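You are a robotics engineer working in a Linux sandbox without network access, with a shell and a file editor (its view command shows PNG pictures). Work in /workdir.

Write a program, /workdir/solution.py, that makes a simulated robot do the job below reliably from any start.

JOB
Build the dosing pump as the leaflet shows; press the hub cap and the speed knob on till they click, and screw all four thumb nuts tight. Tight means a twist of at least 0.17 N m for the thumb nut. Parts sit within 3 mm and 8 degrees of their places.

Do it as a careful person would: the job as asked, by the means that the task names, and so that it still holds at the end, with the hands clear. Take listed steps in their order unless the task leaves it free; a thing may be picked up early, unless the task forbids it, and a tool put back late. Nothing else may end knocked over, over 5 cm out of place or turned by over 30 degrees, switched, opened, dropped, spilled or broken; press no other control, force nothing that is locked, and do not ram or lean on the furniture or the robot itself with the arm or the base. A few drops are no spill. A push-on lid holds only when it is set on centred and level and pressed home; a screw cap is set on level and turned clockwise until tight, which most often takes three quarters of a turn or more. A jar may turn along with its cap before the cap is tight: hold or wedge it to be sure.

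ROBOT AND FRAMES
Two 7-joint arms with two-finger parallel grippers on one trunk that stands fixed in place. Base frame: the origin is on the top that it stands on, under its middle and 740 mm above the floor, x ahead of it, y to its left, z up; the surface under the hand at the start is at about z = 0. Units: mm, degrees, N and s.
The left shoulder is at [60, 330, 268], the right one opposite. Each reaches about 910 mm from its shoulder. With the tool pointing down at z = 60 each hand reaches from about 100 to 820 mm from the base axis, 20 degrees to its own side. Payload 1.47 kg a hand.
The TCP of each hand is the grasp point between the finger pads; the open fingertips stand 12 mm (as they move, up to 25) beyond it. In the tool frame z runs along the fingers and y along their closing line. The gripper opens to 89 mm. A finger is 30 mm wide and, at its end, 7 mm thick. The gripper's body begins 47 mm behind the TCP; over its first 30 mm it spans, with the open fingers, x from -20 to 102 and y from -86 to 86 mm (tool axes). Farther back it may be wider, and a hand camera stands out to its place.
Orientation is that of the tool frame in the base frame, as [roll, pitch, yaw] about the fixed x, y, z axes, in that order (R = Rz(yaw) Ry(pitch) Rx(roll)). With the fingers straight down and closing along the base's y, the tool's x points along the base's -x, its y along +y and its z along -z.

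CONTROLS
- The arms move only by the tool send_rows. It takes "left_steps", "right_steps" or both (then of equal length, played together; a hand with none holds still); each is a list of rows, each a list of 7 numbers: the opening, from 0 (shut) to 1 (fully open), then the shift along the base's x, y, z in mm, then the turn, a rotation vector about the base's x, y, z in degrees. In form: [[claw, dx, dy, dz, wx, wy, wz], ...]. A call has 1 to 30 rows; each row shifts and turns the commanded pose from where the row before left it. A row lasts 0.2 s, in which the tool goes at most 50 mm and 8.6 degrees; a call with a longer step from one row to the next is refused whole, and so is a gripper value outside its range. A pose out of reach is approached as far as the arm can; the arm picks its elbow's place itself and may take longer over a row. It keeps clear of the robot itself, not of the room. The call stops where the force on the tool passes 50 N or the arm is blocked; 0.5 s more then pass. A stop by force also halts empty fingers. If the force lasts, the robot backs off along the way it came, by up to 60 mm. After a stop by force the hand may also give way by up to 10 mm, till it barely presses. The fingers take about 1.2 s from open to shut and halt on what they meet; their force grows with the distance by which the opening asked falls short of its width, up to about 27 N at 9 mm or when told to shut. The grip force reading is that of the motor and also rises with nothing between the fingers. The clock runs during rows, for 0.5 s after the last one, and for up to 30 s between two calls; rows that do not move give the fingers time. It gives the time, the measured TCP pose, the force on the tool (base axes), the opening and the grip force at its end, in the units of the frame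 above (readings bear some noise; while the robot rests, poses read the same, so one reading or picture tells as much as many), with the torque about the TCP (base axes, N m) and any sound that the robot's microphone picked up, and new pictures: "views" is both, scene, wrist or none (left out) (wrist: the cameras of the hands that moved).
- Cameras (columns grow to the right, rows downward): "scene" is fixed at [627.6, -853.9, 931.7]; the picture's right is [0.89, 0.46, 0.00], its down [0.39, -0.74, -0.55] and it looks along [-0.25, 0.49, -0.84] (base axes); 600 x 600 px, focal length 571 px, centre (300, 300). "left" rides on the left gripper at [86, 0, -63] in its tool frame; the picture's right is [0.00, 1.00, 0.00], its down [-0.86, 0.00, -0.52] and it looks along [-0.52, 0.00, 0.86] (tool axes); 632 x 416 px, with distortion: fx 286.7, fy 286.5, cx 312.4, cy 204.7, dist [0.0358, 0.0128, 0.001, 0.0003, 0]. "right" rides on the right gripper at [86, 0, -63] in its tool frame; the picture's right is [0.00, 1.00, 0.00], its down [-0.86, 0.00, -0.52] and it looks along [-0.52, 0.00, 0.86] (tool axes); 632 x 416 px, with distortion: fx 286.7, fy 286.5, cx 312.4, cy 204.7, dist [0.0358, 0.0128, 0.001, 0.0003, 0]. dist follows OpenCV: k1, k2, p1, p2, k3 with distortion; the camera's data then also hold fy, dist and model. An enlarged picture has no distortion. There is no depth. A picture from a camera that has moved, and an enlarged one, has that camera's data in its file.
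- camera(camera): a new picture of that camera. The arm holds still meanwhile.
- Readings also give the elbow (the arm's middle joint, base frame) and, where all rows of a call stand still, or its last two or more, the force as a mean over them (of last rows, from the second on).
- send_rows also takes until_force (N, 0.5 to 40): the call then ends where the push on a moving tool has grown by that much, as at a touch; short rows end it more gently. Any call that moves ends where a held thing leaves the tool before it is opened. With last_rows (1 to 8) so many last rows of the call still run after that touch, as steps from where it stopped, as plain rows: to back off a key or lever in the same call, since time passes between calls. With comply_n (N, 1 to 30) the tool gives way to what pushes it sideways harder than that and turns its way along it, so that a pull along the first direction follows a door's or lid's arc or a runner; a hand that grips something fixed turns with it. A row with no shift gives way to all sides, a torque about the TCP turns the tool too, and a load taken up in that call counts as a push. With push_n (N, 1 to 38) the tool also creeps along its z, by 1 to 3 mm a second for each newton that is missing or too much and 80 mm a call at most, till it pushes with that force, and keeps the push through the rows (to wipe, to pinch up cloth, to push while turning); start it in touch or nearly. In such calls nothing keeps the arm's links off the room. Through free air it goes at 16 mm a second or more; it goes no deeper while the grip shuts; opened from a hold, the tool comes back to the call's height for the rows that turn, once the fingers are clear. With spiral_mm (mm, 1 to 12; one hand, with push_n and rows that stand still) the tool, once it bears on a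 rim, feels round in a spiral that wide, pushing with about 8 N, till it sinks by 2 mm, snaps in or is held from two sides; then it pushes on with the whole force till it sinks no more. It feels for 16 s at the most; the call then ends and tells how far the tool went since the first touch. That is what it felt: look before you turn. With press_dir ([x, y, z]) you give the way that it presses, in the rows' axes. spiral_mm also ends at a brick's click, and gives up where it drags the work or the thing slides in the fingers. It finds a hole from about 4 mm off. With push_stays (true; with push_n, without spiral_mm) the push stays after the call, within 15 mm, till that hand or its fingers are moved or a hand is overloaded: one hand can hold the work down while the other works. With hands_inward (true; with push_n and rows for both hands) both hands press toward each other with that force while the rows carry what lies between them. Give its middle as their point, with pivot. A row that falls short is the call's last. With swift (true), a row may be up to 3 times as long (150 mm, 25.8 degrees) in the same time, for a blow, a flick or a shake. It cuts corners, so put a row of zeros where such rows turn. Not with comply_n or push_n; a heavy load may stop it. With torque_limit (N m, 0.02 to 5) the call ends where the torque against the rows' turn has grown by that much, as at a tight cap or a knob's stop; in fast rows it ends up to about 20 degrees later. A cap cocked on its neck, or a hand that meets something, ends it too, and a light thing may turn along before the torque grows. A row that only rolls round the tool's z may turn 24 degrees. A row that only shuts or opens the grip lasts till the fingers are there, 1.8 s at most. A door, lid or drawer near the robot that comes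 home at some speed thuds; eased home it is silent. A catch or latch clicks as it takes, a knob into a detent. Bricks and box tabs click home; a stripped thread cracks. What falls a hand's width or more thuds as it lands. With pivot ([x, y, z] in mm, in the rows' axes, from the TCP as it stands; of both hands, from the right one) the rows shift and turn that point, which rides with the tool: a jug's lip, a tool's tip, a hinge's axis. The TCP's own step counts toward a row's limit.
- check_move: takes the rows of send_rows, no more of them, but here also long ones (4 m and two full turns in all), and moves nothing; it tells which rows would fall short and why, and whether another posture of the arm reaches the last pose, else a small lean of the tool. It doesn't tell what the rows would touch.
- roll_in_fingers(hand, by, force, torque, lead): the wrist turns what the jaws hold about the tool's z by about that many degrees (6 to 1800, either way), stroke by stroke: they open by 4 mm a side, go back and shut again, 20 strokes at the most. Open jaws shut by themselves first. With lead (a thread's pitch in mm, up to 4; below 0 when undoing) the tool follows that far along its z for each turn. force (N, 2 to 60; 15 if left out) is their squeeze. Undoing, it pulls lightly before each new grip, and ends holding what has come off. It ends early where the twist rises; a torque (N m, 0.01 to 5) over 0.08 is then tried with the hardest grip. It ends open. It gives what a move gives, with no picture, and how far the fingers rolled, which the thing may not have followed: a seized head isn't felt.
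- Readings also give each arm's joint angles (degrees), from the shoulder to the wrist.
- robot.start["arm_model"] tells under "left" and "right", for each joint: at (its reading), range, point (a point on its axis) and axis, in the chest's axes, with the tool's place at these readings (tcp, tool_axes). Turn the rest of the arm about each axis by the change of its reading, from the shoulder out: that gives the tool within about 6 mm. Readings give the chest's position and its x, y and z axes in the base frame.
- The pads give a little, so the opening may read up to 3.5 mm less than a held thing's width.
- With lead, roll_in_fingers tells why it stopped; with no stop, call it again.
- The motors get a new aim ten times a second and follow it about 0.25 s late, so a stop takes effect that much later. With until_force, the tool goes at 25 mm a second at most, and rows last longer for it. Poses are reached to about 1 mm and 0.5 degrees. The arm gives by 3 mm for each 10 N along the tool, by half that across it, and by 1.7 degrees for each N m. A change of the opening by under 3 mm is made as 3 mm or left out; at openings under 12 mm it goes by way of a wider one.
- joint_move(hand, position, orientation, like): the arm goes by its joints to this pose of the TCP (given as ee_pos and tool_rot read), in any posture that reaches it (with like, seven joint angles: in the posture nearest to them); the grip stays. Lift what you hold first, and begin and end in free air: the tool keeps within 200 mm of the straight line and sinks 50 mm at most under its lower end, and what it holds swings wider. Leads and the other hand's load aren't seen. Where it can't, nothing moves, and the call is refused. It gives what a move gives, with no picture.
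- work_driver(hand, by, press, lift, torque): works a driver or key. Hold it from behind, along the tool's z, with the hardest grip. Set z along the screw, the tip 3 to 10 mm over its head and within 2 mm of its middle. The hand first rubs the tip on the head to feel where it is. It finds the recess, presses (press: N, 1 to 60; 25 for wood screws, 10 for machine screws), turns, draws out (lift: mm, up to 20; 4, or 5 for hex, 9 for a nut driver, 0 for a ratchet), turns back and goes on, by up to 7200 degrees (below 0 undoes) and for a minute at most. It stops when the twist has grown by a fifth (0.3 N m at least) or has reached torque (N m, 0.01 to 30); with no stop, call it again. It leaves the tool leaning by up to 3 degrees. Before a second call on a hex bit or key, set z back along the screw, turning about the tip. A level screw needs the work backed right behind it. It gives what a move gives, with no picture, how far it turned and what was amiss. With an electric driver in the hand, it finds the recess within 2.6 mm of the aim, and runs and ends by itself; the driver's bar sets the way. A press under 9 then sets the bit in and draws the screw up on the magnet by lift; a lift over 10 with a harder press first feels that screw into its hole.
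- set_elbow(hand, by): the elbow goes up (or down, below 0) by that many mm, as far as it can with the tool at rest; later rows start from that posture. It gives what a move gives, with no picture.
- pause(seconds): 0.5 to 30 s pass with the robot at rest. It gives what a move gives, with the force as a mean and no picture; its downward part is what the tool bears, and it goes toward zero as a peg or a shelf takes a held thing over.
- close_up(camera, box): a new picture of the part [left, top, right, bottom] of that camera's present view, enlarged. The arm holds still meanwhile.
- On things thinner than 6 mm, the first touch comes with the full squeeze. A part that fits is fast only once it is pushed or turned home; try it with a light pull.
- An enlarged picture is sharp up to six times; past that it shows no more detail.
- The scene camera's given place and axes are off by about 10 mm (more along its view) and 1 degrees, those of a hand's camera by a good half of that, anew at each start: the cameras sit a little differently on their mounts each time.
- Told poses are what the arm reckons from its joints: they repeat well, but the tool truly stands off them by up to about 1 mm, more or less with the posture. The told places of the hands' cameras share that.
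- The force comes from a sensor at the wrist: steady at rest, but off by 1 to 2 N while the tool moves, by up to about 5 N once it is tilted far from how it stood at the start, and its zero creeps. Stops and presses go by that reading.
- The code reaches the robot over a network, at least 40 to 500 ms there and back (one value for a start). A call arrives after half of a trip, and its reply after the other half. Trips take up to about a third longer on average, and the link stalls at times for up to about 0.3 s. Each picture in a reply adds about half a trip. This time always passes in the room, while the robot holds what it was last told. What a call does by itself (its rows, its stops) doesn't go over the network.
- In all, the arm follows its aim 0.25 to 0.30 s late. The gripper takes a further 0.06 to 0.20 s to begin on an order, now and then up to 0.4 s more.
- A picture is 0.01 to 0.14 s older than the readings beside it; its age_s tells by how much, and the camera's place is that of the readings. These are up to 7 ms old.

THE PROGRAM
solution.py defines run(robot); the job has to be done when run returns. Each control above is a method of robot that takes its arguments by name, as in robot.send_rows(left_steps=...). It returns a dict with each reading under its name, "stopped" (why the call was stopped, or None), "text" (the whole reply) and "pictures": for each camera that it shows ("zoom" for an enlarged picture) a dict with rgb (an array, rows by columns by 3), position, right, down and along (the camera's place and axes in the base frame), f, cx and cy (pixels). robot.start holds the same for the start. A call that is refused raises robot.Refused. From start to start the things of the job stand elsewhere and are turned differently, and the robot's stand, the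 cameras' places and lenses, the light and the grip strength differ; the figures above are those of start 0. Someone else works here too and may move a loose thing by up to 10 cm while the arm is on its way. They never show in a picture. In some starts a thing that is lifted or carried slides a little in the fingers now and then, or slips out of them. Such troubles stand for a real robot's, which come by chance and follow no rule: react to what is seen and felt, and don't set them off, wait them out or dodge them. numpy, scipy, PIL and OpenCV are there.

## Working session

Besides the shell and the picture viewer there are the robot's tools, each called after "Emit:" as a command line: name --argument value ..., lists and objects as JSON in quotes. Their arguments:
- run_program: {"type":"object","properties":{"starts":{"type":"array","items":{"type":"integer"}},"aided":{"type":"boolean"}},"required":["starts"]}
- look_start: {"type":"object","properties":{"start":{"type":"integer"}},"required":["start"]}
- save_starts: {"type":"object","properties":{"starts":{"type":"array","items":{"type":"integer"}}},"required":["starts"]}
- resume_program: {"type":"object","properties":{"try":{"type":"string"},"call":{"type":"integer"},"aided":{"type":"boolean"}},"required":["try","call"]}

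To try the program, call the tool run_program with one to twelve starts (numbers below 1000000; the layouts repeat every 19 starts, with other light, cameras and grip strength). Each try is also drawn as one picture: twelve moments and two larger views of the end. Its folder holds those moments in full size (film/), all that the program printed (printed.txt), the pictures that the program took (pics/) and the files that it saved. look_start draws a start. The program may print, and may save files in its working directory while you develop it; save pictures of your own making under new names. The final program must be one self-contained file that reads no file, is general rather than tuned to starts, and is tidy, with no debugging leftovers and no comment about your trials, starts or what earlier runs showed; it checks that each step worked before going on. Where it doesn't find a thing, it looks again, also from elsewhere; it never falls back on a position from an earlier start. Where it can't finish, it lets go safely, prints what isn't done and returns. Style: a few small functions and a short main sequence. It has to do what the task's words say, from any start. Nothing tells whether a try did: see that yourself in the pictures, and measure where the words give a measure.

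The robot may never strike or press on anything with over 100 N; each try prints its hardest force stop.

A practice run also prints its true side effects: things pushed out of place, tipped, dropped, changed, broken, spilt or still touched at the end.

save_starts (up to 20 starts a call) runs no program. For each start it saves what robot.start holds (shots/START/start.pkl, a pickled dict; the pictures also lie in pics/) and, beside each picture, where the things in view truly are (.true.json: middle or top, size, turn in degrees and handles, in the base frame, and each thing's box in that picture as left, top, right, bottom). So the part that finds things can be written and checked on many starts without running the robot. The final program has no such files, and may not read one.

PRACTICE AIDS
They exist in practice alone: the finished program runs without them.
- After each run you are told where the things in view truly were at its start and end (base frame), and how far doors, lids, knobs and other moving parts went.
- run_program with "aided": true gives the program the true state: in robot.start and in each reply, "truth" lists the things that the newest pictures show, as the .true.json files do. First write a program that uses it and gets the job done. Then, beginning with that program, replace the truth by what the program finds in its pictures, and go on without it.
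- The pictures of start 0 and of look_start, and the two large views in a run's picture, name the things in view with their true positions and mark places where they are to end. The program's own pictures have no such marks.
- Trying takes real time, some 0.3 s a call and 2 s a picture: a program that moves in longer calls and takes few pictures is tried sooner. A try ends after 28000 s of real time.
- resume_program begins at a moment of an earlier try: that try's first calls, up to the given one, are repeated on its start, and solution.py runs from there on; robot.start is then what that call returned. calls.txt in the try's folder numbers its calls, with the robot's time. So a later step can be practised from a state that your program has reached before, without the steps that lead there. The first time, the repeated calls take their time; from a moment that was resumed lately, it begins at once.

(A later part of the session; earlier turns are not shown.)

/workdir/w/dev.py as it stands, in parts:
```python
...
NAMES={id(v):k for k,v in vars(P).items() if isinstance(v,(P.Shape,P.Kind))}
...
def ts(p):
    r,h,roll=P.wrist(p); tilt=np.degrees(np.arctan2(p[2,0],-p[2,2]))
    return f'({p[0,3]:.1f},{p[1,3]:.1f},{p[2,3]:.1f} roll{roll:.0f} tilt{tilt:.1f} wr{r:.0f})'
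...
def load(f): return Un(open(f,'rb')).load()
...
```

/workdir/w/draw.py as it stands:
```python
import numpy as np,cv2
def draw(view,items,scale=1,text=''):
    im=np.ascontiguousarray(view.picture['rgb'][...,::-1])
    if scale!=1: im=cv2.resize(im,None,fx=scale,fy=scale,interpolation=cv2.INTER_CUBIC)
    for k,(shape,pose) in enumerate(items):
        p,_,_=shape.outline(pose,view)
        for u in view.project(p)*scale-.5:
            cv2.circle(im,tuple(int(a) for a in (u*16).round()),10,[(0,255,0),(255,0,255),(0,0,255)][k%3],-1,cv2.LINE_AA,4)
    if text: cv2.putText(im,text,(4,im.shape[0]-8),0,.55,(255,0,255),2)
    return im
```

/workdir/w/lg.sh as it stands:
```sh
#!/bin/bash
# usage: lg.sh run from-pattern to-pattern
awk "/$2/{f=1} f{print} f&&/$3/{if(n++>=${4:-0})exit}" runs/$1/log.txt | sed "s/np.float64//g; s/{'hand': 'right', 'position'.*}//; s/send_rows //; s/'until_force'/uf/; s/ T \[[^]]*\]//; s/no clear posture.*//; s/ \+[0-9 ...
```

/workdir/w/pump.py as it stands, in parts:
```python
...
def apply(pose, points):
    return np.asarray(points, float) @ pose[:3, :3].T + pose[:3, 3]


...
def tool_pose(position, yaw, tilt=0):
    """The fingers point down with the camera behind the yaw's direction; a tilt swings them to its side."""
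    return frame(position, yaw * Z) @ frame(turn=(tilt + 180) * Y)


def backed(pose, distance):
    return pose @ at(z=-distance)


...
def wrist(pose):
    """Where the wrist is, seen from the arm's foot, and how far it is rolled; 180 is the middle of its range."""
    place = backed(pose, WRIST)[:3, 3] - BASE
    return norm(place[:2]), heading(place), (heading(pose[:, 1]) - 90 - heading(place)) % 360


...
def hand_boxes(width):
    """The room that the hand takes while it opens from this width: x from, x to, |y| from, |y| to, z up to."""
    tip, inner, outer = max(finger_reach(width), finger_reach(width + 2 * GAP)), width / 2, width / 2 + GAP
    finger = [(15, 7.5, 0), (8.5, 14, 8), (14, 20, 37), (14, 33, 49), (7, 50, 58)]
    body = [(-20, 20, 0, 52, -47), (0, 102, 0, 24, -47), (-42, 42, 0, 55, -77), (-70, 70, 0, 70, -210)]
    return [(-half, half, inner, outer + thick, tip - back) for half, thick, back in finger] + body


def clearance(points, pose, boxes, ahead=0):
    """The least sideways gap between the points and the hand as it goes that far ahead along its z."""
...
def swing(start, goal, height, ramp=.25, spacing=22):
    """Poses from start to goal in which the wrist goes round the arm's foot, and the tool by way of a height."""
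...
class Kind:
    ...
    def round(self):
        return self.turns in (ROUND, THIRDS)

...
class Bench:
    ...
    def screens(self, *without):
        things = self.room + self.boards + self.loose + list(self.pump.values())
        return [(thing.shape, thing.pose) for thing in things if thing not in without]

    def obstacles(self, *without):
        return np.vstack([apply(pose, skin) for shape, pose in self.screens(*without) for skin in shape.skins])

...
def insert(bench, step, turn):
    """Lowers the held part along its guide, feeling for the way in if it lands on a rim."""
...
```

Emit:
run_program --starts '[39,43,47,48,49,53,54,56]'

```text
start 39: the program ran to its end; ended at 659 s after 438 calls; force stops 0; side effects: none; picture: runs/025_start39/film.png
truly, at the start (base frame, mm): pump motor middle [333.0, -313.0, 69.0], turned 81.0 degrees; thrust washer middle [297.0, -108.0, 22.0], turned -48.0 degrees; drive disc middle [200.0, 0.0, 25.0], turned -48.0 degrees; roller middle [367.0, -73.0, 9.0], turned 132.0 degrees; roller middle [91.0, 16.0, 10.0], turned -9.0 degrees; roller middle [444.0, -175.0, 10.0], turned 81.0 degrees; keeper disc middle [250.0, -56.0, 24.0], turned -48.0 degrees; track housing middle [454.0, -440.0, 28.0], turned 133.0 degrees; inlet fitting middle [596.0, -342.0, 15.0], turned 126.0 degrees; outlet fitting middle [633.0, -583.0, 27.0], turned 164.0 degrees; pump cover middle [635.0, -458.0, 30.0], turned -45.0 degrees; hub cap middle [79.0, -163.0, 7.0], turned 176.0 degrees; speed knob middle [103.0, -209.0, 9.0], turned -165.0 degrees; thumb nut middle [753.0, -446.0, 8.0], turned -43.0 degrees; thumb nut middle [478.0, -566.0, 8.0], turned -62.0 degrees; thumb nut middle [376.0, -541.0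, 8.0], turned -41.0 degrees
truly, at the end (base frame, mm): pump motor middle [333.0, -313.0, 69.0], turned 81.0 degrees; drive disc middle [328.0, -343.0, 70.0], turned -160.0 degrees; roller pin middle [308.0, -339.0, 87.0], turned -177.0 degrees; roller middle [342.0, -326.0, 85.0], turned -151.0 degrees; roller pin middle [335.0, -363.0, 87.0], turned 3.0 degrees; roller middle [335.0, -363.0, 85.0], turned -74.0 degrees; roller pin middle [341.0, -326.0, 87.0], turned -73.0 degrees; roller middle [308.0, -339.0, 85.0], turned 101.0 degrees; keeper disc middle [328.0, -343.0, 98.0], turned -159.0 degrees; track housing middle [454.0, -440.0, 28.0], turned 133.0 degrees; inlet fitting middle [596.0, -342.0, 15.0], turned 126.0 degrees; outlet fitting middle [633.0, -583.0, 27.0], turned 164.0 degrees; pump cover middle [635.0, -458.0, 30.0], turned -45.0 degrees; hub cap middle [79.0, -163.0, 7.0], turned 176.0 degrees; speed knob middle [103.0, -209.0, 9.0], turned -165.0 degrees; thumb nut middle [753.0, -446.0, 8.0], turned -43.0 degrees
Trying again, since there is no free way.
Trying again, since there is no free way.
Trying again, since there is no free way.
Trying again, since the arm fell short.
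Trying again, since there is no free way.
Stopped, since there is no free way. Not done: hub cap, track housing, inlet fitting, outlet fitting, cover, thumb nut, thumb nut, thumb nut, thumb nut, speed knob

start 43: the program ran to its end; ended at 782 s after 484 calls; force stops 0; side effects: none; picture: runs/025_start43/film.png
truly, at the start (base frame, mm): pump motor middle [500.0, -261.0, 69.0], turned -57.0 degrees; thrust washer middle [339.0, -100.0, 22.0], turned -48.0 degrees; drive disc middle [241.0, 7.0, 25.0], turned -48.0 degrees; roller pin middle [189.0, -40.0, 22.0], turned -48.0 degrees; roller middle [53.0, -88.0, 10.0], turned -5.0 degrees; roller middle [276.0, -255.0, 9.0], turned -143.0 degrees; roller pin middle [257.0, -114.0, 22.0], turned -48.0 degrees; roller middle [134.0, -186.0, 10.0], turned -165.0 degrees; keeper disc middle [292.0, -48.0, 24.0], turned -48.0 degrees; track housing middle [317.0, -305.0, 28.0], turned -133.0 degrees; inlet fitting middle [712.0, -330.0, 15.0], turned -110.0 degrees; outlet fitting middle [588.0, -621.0, 15.0], turned -141.0 degrees; pump cover middle [670.0, -423.0, 30.0], turned -45.0 degrees; hub cap middle [329.0, 36.0, 7.0], turned 107.0 degrees; speed knob middle [170.0, 94.0, 9.0], turned 113.0 degrees; thumb nut middle [724.0, -573.0, 8.0], turned -120.0 degrees
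truly, at the end (base frame, mm): pump motor middle [500.0, -261.0, 69.0], turned -57.0 degrees; thrust washer middle [484.0, -236.0, 64.0], turned -75.0 degrees; drive disc middle [485.0, -236.0, 70.0], turned -178.0 degrees; roller pin middle [486.0, -256.0, 87.0], turned -15.0 degrees; roller middle [486.0, -256.0, 85.0], turned -48.0 degrees; roller pin middle [503.0, -224.0, 87.0], turned -132.0 degrees; roller middle [276.0, -255.0, 9.0], turned -143.0 degrees; roller pin middle [466.0, -226.0, 87.0], turned -136.0 degrees; roller middle [503.0, -224.0, 85.0], turned -159.0 degrees; keeper disc middle [292.0, -49.0, 24.0], turned -48.0 degrees; track housing middle [317.0, -305.0, 28.0], turned -133.0 degrees; inlet fitting middle [712.0, -330.0, 15.0], turned -110.0 degrees; outlet fitting middle [588.0, -621.0, 15.0], turned -141.0 degrees; pump cover middle [670.0, -423.0, 30.0], turned -45.0 degrees; hub cap middle [329.0, 36.0, 7.0], turned 107.0 degrees; speed knob middle [170.0, 94.0, 9.0], turned 113.0 degrees
Trying again, since the roller is not where it was.
Trying again, since the roller is not where it was.
Trying again, since the roller is not where it was.
Trying again, since the roller is not where it was.
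Trying again, since the roller is not where it was.
Stopped, since the roller is not where it was. Not done: roller, keeper disc, hub cap, track housing, inlet fitting, outlet fitting, cover, thumb nut, thumb nut, thumb nut, thumb nut, speed knob

start 47: the program ran to its end; ended at 962 s after 697 calls; force stops 0; side effects: none; picture: runs/025_start47/film.png
truly, at the start (base frame, mm): pump motor middle [274.0, -403.0, 69.0], turned 23.0 degrees; thrust washer middle [276.0, -120.0, 22.0], turned -45.0 degrees; drive disc middle [173.0, -18.0, 25.0], turned -45.0 degrees; roller pin middle [124.0, -67.0, 22.0], turned -45.0 degrees; roller middle [280.0, 7.0, 10.0], turned -24.0 degrees; roller pin middle [159.0, -103.0, 22.0], turned -45.0 degrees; roller middle [313.0, -44.0, 10.0], turned -134.0 degrees; roller pin middle [194.0, -138.0, 22.0], turned -45.0 degrees; roller middle [85.0, -195.0, 10.0], turned -81.0 degrees; keeper disc middle [226.0, -71.0, 24.0], turned -45.0 degrees; track housing middle [510.0, -320.0, 28.0], turned 71.0 degrees; inlet fitting middle [722.0, -569.0, 15.0], turned 26.0 degrees; outlet fitting middle [781.0, -479.0, 9.0], turned -63.0 degrees; pump cover middle [635.0, -458.0, 30.0], turned -45.0 degrees; speed knob middle [375.0, -124.0, 9.0], turned -127.0 degrees; thumb nut middle [554.0, -585.0, 20.0], turned 12.0 degrees
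truly, at the end (base frame, mm): pump motor middle [274.0, -403.0, 69.0], turned 23.0 degrees; thrust washer middle [247.0, -415.0, 64.0], turned 8.0 degrees; roller middle [238.0, -397.0, 85.0], turned -137.0 degrees; roller pin middle [233.0, -432.0, 87.0], turned -37.0 degrees; roller middle [233.0, -433.0, 85.0], turned -113.0 degrees; keeper disc middle [246.0, -415.0, 98.0], turned 143.0 degrees; track housing middle [246.0, -416.0, 90.0], turned 23.0 degrees; inlet fitting middle [253.0, -477.0, 102.0], turned 23.0 degrees; outlet fitting middle [286.0, -463.0, 102.0], turned 23.0 degrees; pump cover middle [245.0, -415.0, 128.0], turned -67.0 degrees; hub cap middle [246.0, -415.0, 110.0], turned -84.0 degrees; speed knob middle [332.0, -378.0, 72.0], turned -88.0 degrees; thumb nut middle [267.0, -363.0, 137.0], turned 34.0 degrees; thumb nut middle [299.0, -436.0, 137.0], turned 154.0 degrees; thumb nut middle [193.0, -394.0, 137.0], turned 169.0 degrees; thumb nut middle [225.0, -468.0, 137.0], turned -132.0 degrees
Trying again, since the roller was not gripped.
The pump is built.

start 48: the program ran to its end; ended at 890 s after 433 calls; force stops 0; side effects: none; picture: runs/025_start48/film.png
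truly, at the start (base frame, mm): pump motor middle [332.0, -304.0, 69.0], turned -45.0 degrees; thrust washer middle [276.0, -120.0, 22.0], turned -45.0 degrees; drive disc middle [173.0, -18.0, 25.0], turned -45.0 degrees; roller pin middle [124.0, -67.0, 22.0], turned -45.0 degrees; roller middle [187.0, 73.0, 10.0], turned -53.0 degrees; roller pin middle [159.0, -102.0, 22.0], turned -45.0 degrees; roller middle [147.0, -258.0, 9.0], turned -53.0 degrees; roller pin middle [194.0, -138.0, 22.0], turned -45.0 degrees; roller middle [124.0, -225.0, 10.0], turned 179.0 degrees; keeper disc middle [226.0, -71.0, 24.0], turned -45.0 degrees; track housing middle [452.0, -418.0, 28.0], turned -41.0 degrees; inlet fitting middle [735.0, -423.0, 15.0], turned -152.0 degrees; outlet fitting middle [363.0, -514.0, 15.0], turned 99.0 degrees; pump cover middle [654.0, -449.0, 30.0], turned -47.0 degrees; hub cap middle [196.0, -388.0, 7.0], turned 175.0 degrees; speed knob middle [395.0, -179.0, 9.0], turned 33.0 degrees
truly, at the end (base frame, mm): pump motor middle [332.0, -304.0, 69.0], turned -45.0 degrees; thrust washer middle [311.0, -282.0, 64.0], turned -59.0 degrees; drive disc middle [312.0, -282.0, 70.0], turned -46.0 degrees; roller pin middle [292.0, -277.0, 87.0], turned -74.0 degrees; roller middle [292.0, -276.0, 85.0], turned -144.0 degrees; roller pin middle [317.0, -303.0, 87.0], turned -3.0 degrees; roller middle [93.0, -292.0, 9.0], turned -51.0 degrees; roller pin middle [327.0, -268.0, 87.0], turned -75.0 degrees; roller middle [124.0, -225.0, 10.0], turned 179.0 degrees; keeper disc middle [226.0, -71.0, 24.0], turned -45.0 degrees; track housing middle [452.0, -418.0, 28.0], turned -41.0 degrees; inlet fitting middle [735.0, -423.0, 15.0], turned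 -152.0 degrees; outlet fitting middle [363.0, -514.0, 15.0], turned 99.0 degrees; pump cover middle [654.0, -449.0, 30.0], turned -47.0 degrees; hub cap middle [196.0, -388.0, 7.0], turned 175.0 degrees; speed knob middle [395.0, -179.0, 9.0], turned 33.0 degrees
Trying again, since the roller was not gripped.
Stopped, since the roller was not found. Not done: roller, roller, keeper disc, hub cap, track housing, inlet fitting, outlet fitting, cover, thumb nut, thumb nut, thumb nut, thumb nut, speed knob

start 49: the program ran to its end; ended at 1071 s after 843 calls; force stops 0; side effects: none; picture: runs/025_start49/film.png
truly, at the start (base frame, mm): pump motor middle [332.0, -304.0, 69.0], turned -45.0 degrees; thrust washer middle [269.0, -105.0, 22.0], turned -44.0 degrees; drive disc middle [164.0, -6.0, 25.0], turned -44.0 degrees; roller middle [103.0, -209.0, 10.0], turned -121.0 degrees; roller middle [114.0, 43.0, 10.0], turned 38.0 degrees; keeper disc middle [219.0, -57.0, 24.0], turned -44.0 degrees; track housing middle [505.0, -407.0, 28.0], turned -32.0 degrees; inlet fitting middle [420.0, -535.0, 15.0], turned -149.0 degrees; outlet fitting middle [563.0, -669.0, 11.0], turned -116.0 degrees; pump cover middle [651.0, -491.0, 30.0], turned -41.0 degrees; hub cap middle [425.0, -253.0, 7.0], turned 74.0 degrees; speed knob middle [273.0, -380.0, 9.0], turned 74.0 degrees; thumb nut middle [686.0, -353.0, 8.0], turned -112.0 degrees; thumb nut middle [538.0, -560.0, 20.0], turned 9.0 degrees; thumb nut middle [764.0, -432.0, 8.0], turned -102.0 degrees; thumb nut middle [633.0, -700.0, 12.0], turned -163.0 degrees
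truly, at the end (base frame, mm): pump motor middle [332.0, -304.0, 69.0], turned -45.0 degrees; thrust washer middle [312.0, -282.0, 64.0], turned 151.0 degrees; roller pin middle [326.0, -268.0, 87.0], turned -73.0 degrees; keeper disc middle [312.0, -283.0, 98.0], turned -45.0 degrees; track housing middle [312.0, -282.0, 90.0], turned -45.0 degrees; inlet fitting middle [257.0, -311.0, 102.0], turned -45.0 degrees; outlet fitting middle [283.0, -337.0, 102.0], turned -45.0 degrees; pump cover middle [312.0, -282.0, 128.0], turned -45.0 degrees; hub cap middle [311.0, -283.0, 110.0], turned 44.0 degrees; speed knob middle [193.0, -386.0, 9.0], turned 80.0 degrees; thumb nut middle [311.0, -226.0, 137.0], turned -157.0 degrees; thumb nut middle [368.0, -283.0, 137.0], turned 54.0 degrees; thumb nut middle [255.0, -283.0, 137.0], turned 38.0 degrees; thumb nut middle [311.0, -339.0, 137.0], turned -31.0 degrees; cover parts board middle [633.0, -548.0, 10.0], turned -41.0 degrees; dosing pump leaflet middle [548.0, -73.0, 133.0], turned -29.0 degrees
Trying again, since the speed knob is not where it was.
Trying again, since the speed knob is not where it was.
Trying again, since the speed knob is not where it was.
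Trying again, since the speed knob was not gripped.
Trying again, since the speed knob cannot be gripped where it lies.
Stopped, since the speed knob cannot be gripped where it lies. Not done: speed knob

start 53: the program ran to its end; ended at 629 s after 416 calls; force stops 0; side effects: none; picture: runs/025_start53/film.png
truly, at the start (base frame, mm): pump motor middle [354.0, -285.0, 69.0], turned -70.0 degrees; thrust washer middle [276.0, -120.0, 22.0], turned -45.0 degrees; drive disc middle [173.0, -18.0, 25.0], turned -45.0 degrees; roller middle [318.0, -77.0, 10.0], turned 102.0 degrees; roller pin middle [159.0, -102.0, 22.0], turned -45.0 degrees; roller middle [288.0, -2.0, 10.0], turned -158.0 degrees; roller pin middle [194.0, -138.0, 22.0], turned -45.0 degrees; keeper disc middle [226.0, -71.0, 24.0], turned -45.0 degrees; track housing middle [436.0, -475.0, 28.0], turned -43.0 degrees; inlet fitting middle [764.0, -588.0, 9.0], turned -97.0 degrees; outlet fitting middle [566.0, -686.0, 27.0], turned -89.0 degrees; pump cover middle [627.0, -543.0, 30.0], turned -55.0 degrees; hub cap middle [406.0, -105.0, 7.0], turned -123.0 degrees; speed knob middle [241.0, 29.0, 9.0], turned 94.0 degrees; thumb nut middle [521.0, -373.0, 8.0], turned -70.0 degrees; thumb nut middle [725.0, -406.0, 8.0], turned -44.0 degrees
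truly, at the end (base frame, mm): pump motor middle [354.0, -285.0, 69.0], turned -70.0 degrees; thrust washer middle [344.0, -257.0, 64.0], turned -139.0 degrees; drive disc middle [344.0, -257.0, 70.0], turned -64.0 degrees; roller pin middle [363.0, -248.0, 87.0], turned -49.0 degrees; roller middle [318.0, -77.0, 10.0], turned 102.0 degrees; roller pin middle [326.0, -245.0, 87.0], turned -166.0 degrees; roller middle [288.0, -2.0, 10.0], turned -158.0 degrees; roller pin middle [343.0, -275.0, 87.0], turned -23.0 degrees; roller middle [57.0, -173.0, 10.0], turned 6.0 degrees; keeper disc middle [226.0, -71.0, 24.0], turned -45.0 degrees; track housing middle [436.0, -475.0, 28.0], turned -43.0 degrees; inlet fitting middle [764.0, -588.0, 9.0], turned -97.0 degrees; outlet fitting middle [566.0, -686.0, 27.0], turned -89.0 degrees; pump cover middle [627.0, -543.0, 30.0], turned -55.0 degrees; hub cap middle [406.0, -105.0, 7.0], turned -123.0 degrees; speed knob middle [241.0, 29.0, 9.0], turned 94.0 degrees
Trying again, since the roller pin is not in its place.
Trying again, since the roller pin was not gripped.
Trying again, since the roller pin was not gripped.
Trying again, since the roller pin was not gripped.
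Trying again, since the roller pin was not gripped.
Stopped, since the roller pin was not gripped. Not done: roller pin, roller, roller, roller, keeper disc, hub cap, track housing, inlet fitting, outlet fitting, cover, thumb nut, thumb nut, thumb nut, thumb nut, speed knob

start 54: the program ran to its end; ended at 1070 s after 807 calls; force stops 0; side effects: none; picture: runs/025_start54/film.png
truly, at the start (base frame, mm): pump motor middle [308.0, -358.0, 69.0], turned 47.0 degrees; thrust washer middle [276.0, -120.0, 22.0], turned -45.0 degrees; drive disc middle [173.0, -18.0, 25.0], turned -45.0 degrees; roller pin middle [124.0, -67.0, 22.0], turned -45.0 degrees; roller middle [392.0, -198.0, 10.0], turned 126.0 degrees; roller pin middle [159.0, -103.0, 22.0], turned -45.0 degrees; roller pin middle [194.0, -138.0, 22.0], turned -45.0 degrees; roller middle [303.0, -226.0, 10.0], turned 59.0 degrees; keeper disc middle [226.0, -71.0, 24.0], turned -45.0 degrees; track housing middle [430.0, -473.0, 28.0], turned 44.0 degrees; inlet fitting middle [585.0, -334.0, 15.0], turned -93.0 degrees; outlet fitting middle [786.0, -570.0, 9.0], turned -125.0 degrees; pump cover middle [683.0, -468.0, 30.0], turned -50.0 degrees; hub cap middle [227.0, 71.0, 7.0], turned -164.0 degrees; thumb nut middle [486.0, -327.0, 8.0], turned -141.0 degrees; thumb nut middle [618.0, -623.0, 20.0], turned -67.0 degrees
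truly, at the end (base frame, mm): pump motor middle [308.0, -358.0, 69.0], turned 47.0 degrees; thrust washer middle [287.0, -380.0, 64.0], turned 31.0 degrees; roller pin middle [273.0, -366.0, 87.0], turned -102.0 degrees; roller middle [273.0, -366.0, 85.0], turned 67.0 degrees; roller pin middle [284.0, -401.0, 87.0], turned -28.0 degrees; roller pin middle [308.0, -374.0, 87.0], turned -94.0 degrees; roller middle [283.0, -401.0, 85.0], turned 167.0 degrees; keeper disc middle [288.0, -380.0, 98.0], turned 167.0 degrees; track housing middle [288.0, -381.0, 90.0], turned 47.0 degrees; inlet fitting middle [319.0, -435.0, 102.0], turned 47.0 degrees; outlet fitting middle [344.0, -409.0, 102.0], turned 47.0 degrees; pump cover middle [599.0, -445.0, 21.0], turned -53.0 degrees; hub cap middle [288.0, -380.0, 110.0], turned 123.0 degrees; speed knob middle [73.0, -217.0, 9.0], turned -98.0 degrees; thumb nut middle [486.0, -327.0, 8.0], turned -141.0 degrees; thumb nut middle [618.0, -623.0, 20.0], turned -67.0 degrees
Looking again, since the track housing was not found.
Trying again, since the arm stopped in row 5 (right hand): the held thing left the tool; the commanded pose is now the measured one.
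Trying again, since the cover is not where it was.
Stopped, since the cover was not found. Not done: cover, thumb nut, thumb nut, thumb nut, thumb nut, speed knob

start 56: the program ran to its end; ended at 1404 s after 863 calls; force stops 0; side effects: none; picture: runs/025_start56/film.png
truly, at the start (base frame, mm): pump motor middle [337.0, -289.0, 69.0], turned 15.0 degrees; thrust washer middle [226.0, -132.0, 22.0], turned -44.0 degrees; roller pin middle [73.0, -82.0, 22.0], turned -44.0 degrees; roller middle [358.0, -86.0, 10.0], turned 58.0 degrees; roller pin middle [109.0, -116.0, 22.0], turned -44.0 degrees; roller middle [217.0, -380.0, 10.0], turned -58.0 degrees; roller pin middle [145.0, -151.0, 22.0], turned -44.0 degrees; roller middle [290.0, -94.0, 9.0], turned 124.0 degrees; keeper disc middle [176.0, -83.0, 24.0], turned -44.0 degrees; track housing middle [413.0, -460.0, 28.0], turned -52.0 degrees; inlet fitting middle [678.0, -615.0, 15.0], turned 173.0 degrees; outlet fitting middle [514.0, -674.0, 15.0], turned -110.0 degrees; pump cover middle [628.0, -463.0, 30.0], turned -46.0 degrees; hub cap middle [34.0, -217.0, 7.0], turned -177.0 degrees; speed knob middle [291.0, 13.0, 9.0], turned -109.0 degrees; thumb nut middle [563.0, -536.0, 20.0], turned -155.0 degrees
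truly, at the end (base frame, mm): pump motor middle [337.0, -289.0, 69.0], turned 15.0 degrees; roller pin middle [303.0, -276.0, 87.0], turned 76.0 degrees; roller middle [303.0, -276.0, 85.0], turned -108.0 degrees; roller pin middle [329.0, -302.0, 87.0], turned -134.0 degrees; roller middle [294.0, -311.0, 85.0], turned 169.0 degrees; keeper disc middle [309.0, -297.0, 98.0], turned 135.0 degrees; track housing middle [308.0, -297.0, 90.0], turned 14.0 degrees; inlet fitting middle [306.0, -359.0, 102.0], turned 14.0 degrees; outlet fitting middle [341.0, -350.0, 102.0], turned 15.0 degrees; pump cover middle [308.0, -296.0, 128.0], turned -75.0 degrees; hub cap middle [308.0, -297.0, 110.0], turned -53.0 degrees; speed knob middle [399.0, -273.0, 72.0], turned -154.0 degrees; thumb nut middle [280.0, -346.0, 137.0], turned -156.0 degrees; thumb nut middle [336.0, -248.0, 137.0], turned -79.0 degrees; thumb nut middle [259.0, -268.0, 137.0], turned 13.0 degrees; thumb nut middle [357.0, -325.0, 137.0], turned 120.0 degrees
Trying again, since something is in the way of the roller.
Trying again, since something is in the way of the roller.
Trying again, since there is no free way.
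Trying again, since there is no free way.
Trying again, since there is no free way.
The pump is built.
```

```bash
cd /workdir; W=210 w/lg.sh 025_start39 "=== STEP 9" "Stopped" | cut -c1-200 | head -60
```

```text
[ 362   552s] === STEP 9 hub cap
[ 362   552s] direct hub cap (78.3,-162.7,13.2 y-0.1 l180.0) None
[ 363   552s]   check: (row 13: the arm would meet the robot's body; short by 33.0 mm and 3.0 degrees; another posture of the arm reaches the last pose)
[ 364   552s]   check: (row 12: the arm would meet the robot's body; short by 6.0 mm and 1.0 degrees; another posture of the arm reaches the last pose)
[ 365   552s] righting hub cap (78.3,-162.7,13.2 y-0.1 l180.0) ('pick', '(64.8,-159.0,30.6 roll228 tilt-22.0 wr225)', 'w', (22.0), 'tipping', 90, 'cost', (6.5))
Trying again, since there is no free way.
[ 370   564s]   joint_move n=0  [ 440.1 -348.5  340.2] w 27.5 F [0.9 0.  0.8] J [-15. -19.  10. 117.   3.  82.  -3.] 
[ 370   564s] direct hub cap (78.3,-162.7,13.2 y-0.1 l180.0) None
[ 371   564s]   check: (row 15: the arm would meet the robot's body; short by 9.0 mm and 1.0 degrees; another posture of the arm reaches the last pose)
[ 372   564s]   check: (row 15: the arm would meet the robot's body; short by 8.0 mm and 1.0 degrees; another posture of the arm reaches the last pose)
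[ 373   564s] righting hub cap (78.3,-162.7,13.2 y-0.1 l180.0) ('pick', '(64.8,-159.0,30.6 roll228 tilt-22.0 wr225)', 'w', (22.0), 'tipping', 90, 'cost', (6.5))
Trying again, since there is no free way.
[ 377   572s]   joint_move n=0  [ 440.  -348.6  340.4] w 27.5 F [0.8 0.3 1. ] J [-14. -19.  10. 118.   3.  81.  -3.] 
[ 377   572s] direct hub cap (78.3,-162.7,13.2 y-0.1 l180.0) None
[ 378   572s]   check: (row 15: the arm would meet the robot's body; short by 9.0 mm and 1.0 degrees; another posture of the arm reaches the last pose)
[ 379   572s]   check: (row 15: the arm would meet the robot's body; short by 6.0 mm and 1.0 degrees; another posture of the arm reaches the last pose)
[ 380   572s] righting hub cap (78.3,-162.7,13.2 y-0.1 l180.0) ('pick', '(64.8,-159.0,30.6 roll228 tilt-22.0 wr225)', 'w', (22.0), 'tipping', 90, 'cost', (6.5))
Trying again, since there is no free way.
[ 384   580s]   joint_move n=0  [ 440.  -348.6  340.4] w 27.5 F [0.7 0.2 0.9] J [-14. -19.  10. 118.   3.  81.  -3.] 
[ 386   583s]   travel -> (605.0,-550.5,285.3 roll180 tilt25.0 wr461) [-23.   4.   1. 112.  -0.  39.   0.]
[ 389   586s]   travel -> (645.8,-381.1,285.9 roll180 tilt25.0 wr461) [-13.   4.   9. 112.  -1.  39.   1.]
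[ 392   589s]   travel -> (415.0,-459.4,335.9 roll180 tilt25.0 wr251) [-22. -40.   2. 142.   2.  52.  -2.]
[ 395   591s]   travel -> (394.8,-270.2,340.5 roll180 tilt19.9 wr238) [ -4. -45.  10. 141.  10.  63.  -8.]
[ 398   594s]   travel -> (286.1,-103.7,310.6 roll180 tilt20.1 wr217) [ 18. -52.  19. 148.  22.  64. -19.]
[ 402   598s]   set_elbow n=0 {'hand': 'right', 'by': 100} [176.9 -10.8 290.8] w 27.5 F [ 0.8 -0.1  1.4] J [ 63. -44.   5. 150.   6.  55.  -5.] OOR: row 1
[ 402   598s]   travel -> (176.9,-10.8,290.8 roll181 tilt19.9 wr238) [ 63. -44.   5. 150.   6.  55.  -5.]
[ 405   600s]   travel -> (72.2,-151.3,303.2 roll151 tilt10.0 wr131) [ 68. -74.  11. 154.   9.  90.   8.]
[ 406   600s] large HOUSING (452.7,-439.4,0.2 y132.5 l0.0)
[ 409   612s]   set_elbow n=0 {'hand': 'right', 'by': 100} [ 453.6 -438.7  202. ] w 27.5 F [ 0.6 -0.1  0.7] J [ 19. -12. -33. 132.  -8.  58.   6.] OOR: row 1
[ 409   612s]   travel -> (453.6,-438.7,202.0 roll180 tilt0.0 wr408) [ 19. -12. -33. 132.  -8.  58.   6.]
[ 410   612s]   fit#117 HOUSING (452.9,-439.6,0.2 y132.5 l0.0) d=[ 0.15 -0.18 -0.  ] t=[  0.     0.   132.51] share=0.78 len=920
[ 410   612s] examine track housing [ 452.75 -439.41    0.23] -> ('track housing', array([ 452.89, -439.59,   28.2 ]), '(452.9,-439.6,0.2 y132.5 l0.0)')
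[ 410   612s] large COVER (634.5,-457.7,20.2 y44.9 l0.0)
[ 413   620s]   set_elbow n=0 {'hand': 'right', 'by': 100} [ 634.8 -457.   198.9] w 27.5 F [ 0.9 -0.2  0.8] J [  4.  25. -21.  90.   9.  66.  -6.] OOR: row 1
[ 413   620s]   travel -> (634.8,-457.0,198.9 roll180 tilt0.1 wr588) [  4.  25. -21.  90.   9.  66.  -6.]
[ 414   620s]   fit#118 COVER (632.0,-456.8,12.2 y42.3 l0.0) d=[-2.49  0.86  0.  ] t=[ 0.    0.   42.25] share=0.31 len=730
[ 414   620s]   fit#119 COVER (634.7,-457.5,20.2 y44.9 l0.0) d=[ 0.18  0.19 -0.  ] t=[ 0.    0.   44.86] share=0.80 len=727
[ 414   620s] examine cover [ 634.49 -457.67   20.23] -> ('cover', array([ 634.67, -457.48,   30.23]), '(634.7,-457.5,20.2 y44.9 l0.0)')
[ 416   627s]   travel -> (102.8,-130.1,112.7 roll163 tilt-19.9 wr300) [ 52. -29.  20. 161.  16.  67.   6.]
[ 417   627s]   fit#120 CAP (78.3,-162.8,13.2 y-0.0 l180.0) d=[-1.67 -1.83  0.  ] t=[180.    -0.05  -0.  ] share=0.73 len=184
[ 417   627s] examine hub cap [  80.   -161.      0.23] -> ('hub cap', array([  78.33, -162.83,    6.7 ]), '(78.3,-162.8,13.2 y-0.0 l180.0)')
[ 419   635s]   n=30 {} [ 743.2 -414.   227.6] w 27.5 F [0.9 0.  1.3] OOR: row 27 (row 27: the arm is stretched; short by 6.0 mm and 0.0 degrees)
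Trying again, since the arm fell short.
[ 421   638s]   n=4 {} [ 741.3 -414.8  231.9] w 27.5 F [ 1.  -0.1  0.8] OOR: row 1 (row 1: the arm is stretched; short by 13.0 mm and 0.0 degrees)
[ 422   641s]   joint_move n=0  [ 436.2 -377.1  339.6] w 27.5 F [ 1.2 -0.2  0.8] J [-19. -20.  10. 118.   3.  81.  -3.] 
[ 422   641s] direct hub cap (78.3,-162.8,13.2 y-0.0 l180.0) None
[ 423   641s]   check: (row 17: the arm would meet the robot's body; short by 42.0 mm and 3.0 degrees; another posture of the arm reaches the last pose)
[ 424   641s]   check: (row 16: the arm would meet the robot's body; short by 35.0 mm and 3.0 degrees; another posture of the arm reaches the last pose)
[ 425   641s] righting hub cap (78.3,-162.8,13.2 y-0.0 l180.0) ('pick', '(64.9,-159.2,30.6 roll228 tilt-22.0 wr225)', 'w', (22.0), 'tipping', 90, 'cost', (6.5))
Trying again, since there is no free way.
[ 429   649s]   joint_move n=0  [ 436.6 -377.2  339.8] w 27.5 F [ 1.2 -0.3  0.8] J [-19. -20.  10. 118.   3.  81.  -3.] 
[ 429   649s] direct hub cap (78.3,-162.8,13.2 y-0.0 l180.0) None
[ 430   649s]   check: (row 17: the arm would meet the robot's body; short by 42.0 mm and 3.0 degrees; another posture of the arm reaches the last pose)
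[ 431   649s]   check: (row 16: the arm would meet the robot's body; short by 37.0 mm and 3.0 degrees; another posture of the arm reaches the last pose)
[ 432   649s] righting hub cap (78.3,-162.8,13.2 y-0.0 l180.0) ('pick', '(64.9,-159.2,30.6 roll228 tilt-22.0 wr225)', 'w', (22.0), 'tipping', 90, 'cost', (6.5))
Stopped, since there is no free way. Not done: hub cap, track housing, inlet fitting, outlet fitting, cover, thumb nut, thumb nut, thumb nut, thumb nut, speed knob
```

```bash
cd /workdir && W=200 w/lg.sh 025_start43 "=== STEP 7" "Trying" 1 | head -40; grep "examine roller " runs/025_start43/log.txt | sed 's/np.float64//g' | cut -c1-200
```

```text
[ 316   472s] === STEP 7 roller
[ 316   472s] direct roller (270.4,-247.0,8.5 y37.3 l90.0) None
[ 317   472s] righting roller (270.4,-247.0,8.5 y37.3 l90.0) ('pick', '(270.4,-247.0,26.1 roll106 tilt-0.0 wr226)', 'w', (18.0), 'tipping', 0, 'cost', (3.0))
[ 321   484s]   set_elbow n=0 {'hand': 'right', 'by': 100} [ 270.8 -247.3   86.7] w 23.9 F [ 0.3 -0.1  0.3] J [  3. -40.  24. 174.  22.  46.  59.] OOR: row 1
[ 321   484s]   travel -> (270.8,-247.3,86.7 roll106 tilt0.0 wr227) [  3. -40.  24. 174.  22.  46.  59.]
[ 322   484s]   fit#92 ROLLER (264.3,-253.1,8.5 y37.3 l90.0) d=[-6.01 -6.01  0.  ] t=[0. 0. 0.] share=0.00 len=0
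Trying again, since the roller is not where it was.
[ 326   492s]   joint_move n=0  [ 414.3 -191.   339.7] w 23.9 F [ 0.1 -0.2  0. ] J [ 34. -19. -10. 118.  -3.  81.   3.] 
[ 328   496s]   travel -> (275.7,-255.0,122.7 roll180 tilt0.0 wr228) [ 29. -45. -12. 171. -10.  54.   8.]
[ 329   496s]   fit#93 NUT (270.8,-260.2,12.0 y120.4 l90.0) d=[ 1.28 -1.14  4.5 ] t=[52.1  91.03 91.03] share=0.30 len=104
[ 329   496s]   fit#94 NUT (280.0,-259.4,14.9 y43.9 l100.8) d=[ 8.07 -8.63 -0.14] t=[-3.38 -4.89  4.54] share=0.96 len=42
[ 329   496s]   fit#95 ROLLER (269.8,-247.2,8.5 y37.4 l90.0) d=[-0.49 -0.15 -1.  ] t=[86.5  29.28 29.28] share=0.67 len=66
[ 329   496s] examine roller [ 276.41 -255.     -0.53] -> None
[ 331   501s]   travel -> (276.1,-255.7,239.5 roll150 tilt0.1 wr228) [ 22. -52.  -2. 155.  -2.  77.  32.]
[ 334   505s]   travel -> (276.0,-255.6,239.9 roll210 tilt0.0 wr228) [ 39. -54. -15. 155. -12.  78. -17.]
[ 337   508s]   travel -> (275.6,-255.4,122.9 roll180 tilt-0.2 wr229) [ 30. -45. -12. 171. -11.  54.   8.]
[ 338   508s]   fit#96 NUT (273.9,-246.5,12.0 y49.4 l90.0) d=[3.99 3.27 4.5 ] t=[83.87 38.59 38.59] share=0.33 len=74
[ 338   508s]   fit#97 NUT (285.2,-254.5,15.4 y50.2 l101.9) d=[10.93 -8.06  4.55] t=[68.22 45.37 31.39] share=0.97 len=20
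[ 338   508s]   fit#98 ROLLER (269.9,-247.4,8.5 y37.3 l90.0) d=[ 0.   -0.31 -1.  ] t=[86.52 29.22 29.22] share=0.66 len=66
[ 338   508s] examine roller [ 276.   -255.     -0.53] -> None
[ 340   514s]   travel -> (270.1,-245.2,122.5 roll180 tilt0.0 wr227) [ 31. -46. -11. 172. -10.  54.   8.]
[ 341   514s]   fit#99 NUT (289.0,-249.7,12.0 y-58.8 l90.0) d=[11.42 -8.59  4.5 ] t=[ 81.3  -45.78 -45.78] share=0.26 len=150
[ 341   514s]   fit#100 NUT (288.0,-251.1,11.5 y-0.0 l0.0) d=[17.27 -5.85  0.  ] t=[ 0.    0.   -0.01] share=0.25 len=145
[ 341   514s]   fit#101 NUT (285.1,-251.0,9.8 y-45.9 l70.4) d=[-2.9  -1.83  3.28] t=[ 38.56 -32.58 -36.48] share=0.40 len=145
[ 341   514s]   fit#102 ROLLER (270.0,-247.5,8.5 y37.3 l90.0) d=[  5.4  -10.15  -1.  ] t=[86.52 29.21 29.21] share=0.71 len=97
[ 341   514s]   fit#103 ROLLER (276.2,-244.6,20.5 y37.2 l90.0) d=[11.51 -7.22 -1.  ] t=[86.53 29.15 29.15] share=0.53 len=78
[ 341   514s] examine roller [ 270.7  -245.3    -0.53] -> ('roller', array([ 276.1 , -255.45,    8.5 ]), '(270.0,-247.5,8.5 y37.3 l90.0)')
[ 341   514s] direct roller (270.0,-247.5,8.5 y37.3 l90.0) None
[ 342   514s] righting roller (270.0,-247.5,8.5 y37.3 l90.0) ('pick', '(270.0,-247.5,26.1 roll106 tilt-0.0 wr226)', 'w', (18.0), 'tipping', 0, 'cost', (3.0))
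[ 345   526s]   travel -> (269.7,-247.9,85.9 roll106 tilt-0.2 wr225) [ 16. -38.   7. 175.   6.  43.  70.]
[ 346   526s]   fit#104 ROLLER (264.0,-253.5,8.5 y37.3 l90.0) d=[-6.01 -6.01  0.  ] t=[0. 0. 0.] share=0.00 len=0
Trying again, since the roller is not where it was.
[  62    95s  103r] examine roller pin [187.76 -40.59   3.47] -> ('roller pin', array([189.32, -40.8 ,  21.47]), '(189.3,-40.8,3.5 y0.2 l0.0)')
[  65    98s  106r] examine roller pin [221.52 -77.48   3.47] -> ('roller pin', array([222.76, -77.63,  21.47]), '(222.8,-77.6,3.5 y-0.0 l0.0)')
[  68   100s  110r] examine roller pin [ 255.27 -114.37    3.47] -> ('roller pin', array([ 256.47, -114.67,   21.47]), '(256.5,-114.7,3.5 y-0.0 l0.0)')
[  86   137s  177r] examine roller [ 134.   -187.     -0.53] -> ('roller', array([ 133.52, -187.25,    9.5 ]), '(133.5,-187.3,-0.5 y-0.0 l0.0)')
[  89   145s  190r] examine roller [ 52.   -89.    -0.53] -> ('roller', array([ 53.39, -88.3 ,   9.5 ]), '(53.4,-88.3,-0.5 y-0.0 l0.0)')
[  92   154s  205r] examine roller [ 274.   -253.     -0.53] -> ('roller', array([ 276.41, -255.  ,    8.5 ]), '(270.4,-247.0,8.5 y37.3 l90.0)')
[ 293   439s  463r] examine roller [ 425.09 -651.4    -0.53] -> ('roller', array([ 424.74, -651.3 ,    9.5 ]), '(424.7,-651.3,-0.5 y0.1 l0.0)')
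[ 329   496s  509r] examine roller [ 276.41 -255.     -0.53] -> None
[ 338   508s  520r] examine roller [ 276.   -255.     -0.53] -> None
[ 341   514s  532r] examine roller [ 270.7  -245.3    -0.53] -> ('roller', array([ 276.1 , -255.45,    8.5 ]), '(270.0,-247.5,8.5 y37.3 l90.0)')
[ 353   538s  550r] examine roller [ 276.1  -255.45   -0.53] -> ('roller', array([ 276.07, -255.35,    8.5 ]), '(270.0,-247.4,8.5 y37.3 l90.0)')
[ 414   646s  655r] examine roller [ 270.   -249.     -0.53] -> ('roller', array([ 276.23, -255.1 ,    8.5 ]), '(270.2,-247.1,8.5 y37.2 l90.0)')
[ 437   699s  713r] examine roller [ 276.23 -255.1    -0.53] -> None
[ 446   711s  724r] examine roller [ 276.   -255.     -0.53] -> None
[ 449   717s  732r] examine roller [ 270.7  -245.3    -0.53] -> ('roller', array([ 276.29, -255.49,    8.5 ]), '(270.2,-247.5,8.5 y37.4 l90.0)')
[ 461   741s  751r] examine roller [ 276.29 -255.49   -0.53] -> None
[ 470   753s  762r] examine roller [ 276.   -255.     -0.53] -> None
[ 473   759s  770r] examine roller [ 270.7  -245.3    -0.53] -> ('roller', array([ 276.33, -255.23,    8.5 ]), '(270.3,-247.3,8.5 y37.4 l90.0)')
```

```bash
cd /workdir && cat > w/t_route.py <<'E'
import sys,time; sys.path.insert(0,'/workdir/w')
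from dev import *
b,_,_=load('/workdir/runs/025_start39/cp_9.pkl')
p=np.array([64.8,-159,30.6])
best=min((P.tool_pose(p,y,-22) for y in np.arange(0,360,1.)),key=lambda q:abs(P.wrist(q)[2]-228)+abs(P.wrist(q)[0]-225))
goal=P.backed(best,60); print(ts(goal))
pts=b.obstacles(); boxes=P.hand_boxes(28)
print(P.clearance(pts,goal,boxes,15))
for h,r in((200,.25),(200,0),(300,0)):
    print(h,r)
    for q in P.swing(b.hand.aim,goal,h,r):
        c=P.clearance(pts,q,boxes,15)
        if c<13: print('  ',ts(q),round(c,1),[NAMES.get(id(s)) for s,po in b.screens() if P.clearance(np.vstack([P.apply(po,k) for k in s.skins]),q,boxes,15)<13])
E
python3 w/t_route.py; W=200 w/lg.sh 025_start47 "righting roller" "Trying" | head -40
```

```text
(43.1,-153.2,86.2 roll224 tilt-22.0 wr241)
25.0
200 0.25
   (133.1,-156.9,200.0 roll206 tilt-14.1 wr251) 7.5 ['TRUNK']
   (126.8,-156.2,200.0 roll207 tilt-14.6 wr251) 0.6 ['TRUNK']
   (120.6,-155.7,200.0 roll208 tilt-15.1 wr250) -3.3 ['TRUNK']
   (114.6,-155.2,200.0 roll209 tilt-15.6 wr249) -6.5 ['TRUNK']
   (108.8,-154.9,200.0 roll210 tilt-16.0 wr249) -11.6 ['TRUNK']
   (103.1,-154.6,200.0 roll211 tilt-16.5 wr248) -9.5 ['TRUNK']
   (98.2,-154.5,191.2 roll212 tilt-16.9 wr248) -16.8 ['TRUNK']
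   (93.3,-154.3,182.5 roll213 tilt-17.4 wr247) -24.6 ['TRUNK']
   (88.6,-154.2,173.7 roll214 tilt-17.8 wr247) -32.8 ['TRUNK']
   (83.9,-154.1,165.0 roll215 tilt-18.2 wr246) -28.8 ['TRUNK']
   (79.3,-154.0,156.2 roll216 tilt-18.6 wr246) -30.5 ['TRUNK']
   (74.8,-154.0,147.5 roll217 tilt-19.1 wr245) -21.0 ['TRUNK']
   (70.2,-153.9,138.7 roll218 tilt-19.5 wr244) -9.6 ['TRUNK']
   (65.7,-153.8,130.0 roll219 tilt-19.9 wr244) 1.2 ['TRUNK']
   (61.2,-153.7,121.2 roll220 tilt-20.3 wr243) 11.3 ['TRUNK']
200 0
   (132.1,-156.8,200.0 roll206 tilt-14.2 wr251) 5.5 ['TRUNK']
   (125.7,-156.1,200.0 roll207 tilt-14.7 wr251) 0.1 ['TRUNK']
   (119.5,-155.6,200.0 roll208 tilt-15.2 wr250) -3.6 ['TRUNK']
   (113.4,-155.2,200.0 roll209 tilt-15.7 wr249) -9.6 ['TRUNK']
   (107.4,-154.8,200.0 roll210 tilt-16.2 wr249) -10.7 ['TRUNK']
   (101.7,-154.6,200.0 roll211 tilt-16.6 wr248) -8.9 ['TRUNK']
   (96.0,-154.4,200.0 roll213 tilt-17.1 wr247) -20.7 ['TRUNK']
   (90.5,-154.3,200.0 roll214 tilt-17.6 wr247) -30.8 ['TRUNK']
   (85.1,-154.2,200.0 roll215 tilt-18.1 wr246) -31.5 ['TRUNK']
   (79.7,-154.1,200.0 roll216 tilt-18.6 wr246) -31.7 ['TRUNK']
   (74.5,-154.0,200.0 roll217 tilt-19.1 wr245) -20.2 ['TRUNK']
   (69.2,-153.9,200.0 roll218 tilt-19.6 wr244) -7.1 ['TRUNK']
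   (64.0,-153.7,200.0 roll219 tilt-20.1 wr244) 5.1 ['TRUNK']
300 0
   (132.1,-156.8,300.0 roll206 tilt-14.2 wr251) 7.3 ['TRUNK']
   (125.7,-156.1,300.0 roll207 tilt-14.7 wr251) 0.4 ['TRUNK']
   (119.5,-155.6,300.0 roll208 tilt-15.2 wr250) -2.1 ['TRUNK']
   (113.4,-155.2,300.0 roll209 tilt-15.7 wr249) -9.5 ['TRUNK']
   (107.4,-154.8,300.0 roll210 tilt-16.2 wr249) -10.4 ['TRUNK']
   (101.7,-154.6,300.0 roll211 tilt-16.6 wr248) -9.2 ['TRUNK']
   (96.0,-154.4,300.0 roll213 tilt-17.1 wr247) -20.0 ['TRUNK']
   (90.5,-154.3,300.0 roll214 tilt-17.6 wr247) -29.0 ['TRUNK']
   (85.1,-154.2,300.0 roll215 tilt-18.1 wr246) -31.5 ['TRUNK']
   (79.7,-154.1,300.0 roll216 tilt-18.6 wr246) -31.9 ['TRUNK']
   (74.5,-154.0,300.0 roll217 tilt-19.1 wr245) -20.2 ['TRUNK']
   (69.2,-153.9,300.0 roll218 tilt-19.6 wr244) -7.1 ['TRUNK']
   (64.0,-153.7,300.0 roll219 tilt-20.1 wr244) 5.1 ['TRUNK']
[ 351   457s] righting roller (84.6,-195.3,0.5 y0.0 l0.0) ('pick', '(87.4,-192.6,30.9 roll161 tilt-22.0 wr242)', 'w', (18.0), 'tipping', 0, 'cost', (2.1))
[ 355   474s]   set_elbow n=0 {'hand': 'right', 'by': 100} [ 103.2 -176.4   86.8] w 24.1 F [1.  0.7 0.4] J [ 45. -35.  22. 170.  20.  66.   4.] OOR: row 1
[ 355   474s]   travel -> (103.2,-176.4,86.8 roll163 tilt-21.9 wr262) [ 45. -35.  22. 170.  20.  66.   4.]
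[ 356   474s]   fit#98 ROLLER (84.1,-195.6,0.5 y0.2 l0.0) d=[-0.55 -0.28  0.  ] t=[0.   0.   0.11] share=0.90 len=159
[ 358   477s]   n=6 {uf: 6} [  86.8 -192.5   30.8] w 24.1 F [ 0.1 -0.2  1.1] 
[ 358   477s]   feel left 0.3 off goal [-0.05  0.32 -0.09] [-0.07 -0.07 -0.27]
[ 360   480s] taken w 18.1 hold [ 7.63  0.   29.49] nominal [ 7.75  0.   29.65]
[ 364   487s]   set_elbow n=0 {'hand': 'right', 'by': 100} [ 371.1 -596.1   90.9] w 18.1 F [ 0.4 -0.3  1.1] J [-16.  18. -26. 118.   8.  68.  -6.] OOR: row 1
[ 364   487s]   travel -> (371.1,-596.1,90.9 roll180 tilt-22.2 wr523) [-16.  18. -26. 118.   8.  68.  -6.]
[ 365   487s]   fit#99 ROLLER (368.2,-593.1,61.5 y-85.6 l0.3) d=[0.16 0.25 0.79] t=[-0.01  0.11 -0.06] share=0.81 len=112
[ 365   487s] hold [ 7.28 -0.28 28.77] axis [-21.4   -0.08 -53.15] w 18.1
[ 367   491s]   n=12 {uf: 3} [ 371.1 -595.4   30.7] w 18.1 F [0.2 0.  1.6] stopped in row 12 TOUCH
[ 367   491s]   feel left 4.0 off goal [0.45 1.29 3.79] [ 0.15 -0.05 -0.01]
[ 372   498s]   set_elbow n=0 {'hand': 'right', 'by': 100} [ 368.1 -592.9  123.7] w 24.1 F [0.2 0.  0.7] J [-14.  -4. -27. 140.  -3.  44.   2.] OOR: row 1
[ 372   498s]   travel -> (368.1,-592.9,123.7 roll180 tilt0.1 wr405) [-14.  -4. -27. 140.  -3.  44.   2.]
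[ 373   498s]   fit#100 NUT (375.9,-588.1,13.0 y-50.1 l90.0) d=[ 1.46 -0.7   4.5 ] t=[ 83.69 -39.15 -39.15] share=0.31 len=169
[ 373   498s]   fit#101 NUT (369.0,-587.2,20.2 y1.1 l158.3) d=[-0.29  3.08  0.44] t=[-43.43  -3.67  -0.22] share=0.25 len=202
[ 373   498s]   fit#102 ROLLER (368.1,-592.7,0.5 y-0.0 l0.0) d=[-0.23 -0.18  0.  ] t=[ 0.    0.   -0.04] share=0.78 len=174
[ 373   498s] examine roller [ 368.28 -592.52    0.49] -> ('roller', array([ 368.05, -592.69,   10.5 ]), '(368.1,-592.7,0.5 y-0.0 l0.0)')
[ 375   498s] direct roller (368.1,-592.7,0.5 y-0.0 l0.0) ('pick', '(368.1,-592.7,31.6 roll175 tilt-0.0 wr405)', 'turn', 15)
[ 379   506s]   set_elbow n=0 {'hand': 'right', 'by': 100} [ 368.2 -593.    91.5] w 24.1 F [0.  0.  1.1] J [-14.   1. -27. 141.   1.  38.   4.] OOR: row 1
[ 379   506s]   travel -> (368.2,-593.0,91.5 roll176 tilt0.1 wr405) [-14.   1. -27. 141.   1.  38.   4.]
[ 380   506s]   fit#103 ROLLER (367.9,-592.4,0.5 y135.0 l0.0) d=[-0.17  0.32  0.  ] t=[0.   0.   0.05] share=0.79 len=174
[ 382   509s]   n=7 {uf: 6} [ 367.5 -592.6   31.5] w 24.1 F [0.2 0.4 1.3] 
[ 382   509s]   feel left 0.5 off goal [-0.38 -0.22 -0.1 ] [ 0.   -0.14 -0.01]
[ 384   513s] taken w 18.1 hold [-0.03  0.   31.2 ] nominal [ 0.   0.  31.1]
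[ 386   516s]   travel -> (266.2,-418.0,180.5 roll196 tilt-0.0 wr224) [ -8. -53. -14. 165. -12.  68.  -5.]
[ 387   516s]   fit#104 LANDMARKS (245.2,-414.6,0.7 y23.1 l0.0) d=[0.1  0.51 0.58] t=[0.   0.   0.03] share=0.76 len=426
[ 388   516s]   fit#105 PIN (266.1,-417.9,69.4 y157.7 l0.2) d=[-0.53 -0.12  0.02] t=[ 0.  0. -0.] share=0.87 len=67
[ 389   516s]   fit#106 ROLLER (266.6,-418.0,149.8 y173.0 l0.0) d=[0.46 0.01 0.52] t=[ 0.03  0.03 -0.  ] share=0.80 len=125
[ 389   516s] hold [ 0.42 -0.07 30.68] axis [  0.03   0.03 -57.3 ] w 18.1
[ 389   516s] aim (265.7,-418.0,106.1 roll196 tilt-0.1 wr224)
[ 391   520s]   n=8 {uf: 8} [ 265.9 -417.7  132.1] w 18.1 F [0.3 0.2 0.9] 
[ 391   520s]   feel left 0.4 off goal [ 0.18  0.34 26.  ] [-0.11  0.06  0.14]
[ 392   525s]   n=15 {uf: 6} [ 266.3 -418.3  106.1] w 18.1 F [0.1 0.4 1.4] stopped in row 15 TOUCH
[ 392   525s]   feel left 3.1 off goal [ 0.58 -0.26  0.  ] [-0.09 -0.05  0.11]
[ 395   528s]   fit#107 ROLLER (266.9,-418.1,75.8 y172.7 l0.1) d=[ 0.24 -0.23  0.44] t=[-0.11 -0.22  0.  ] share=0.85 len=152
[ 395   528s] CHECKPOINT 8 call 395
[ 395   528s] === STEP 8 keeper disc
[ 397   528s] direct keeper disc (225.6,-70.7,20.5 y74.7 l0.0) ('pick', '(225.6,-70.7,43.0 roll227 tilt-0.0 wr308)', 'turn', 0)
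```

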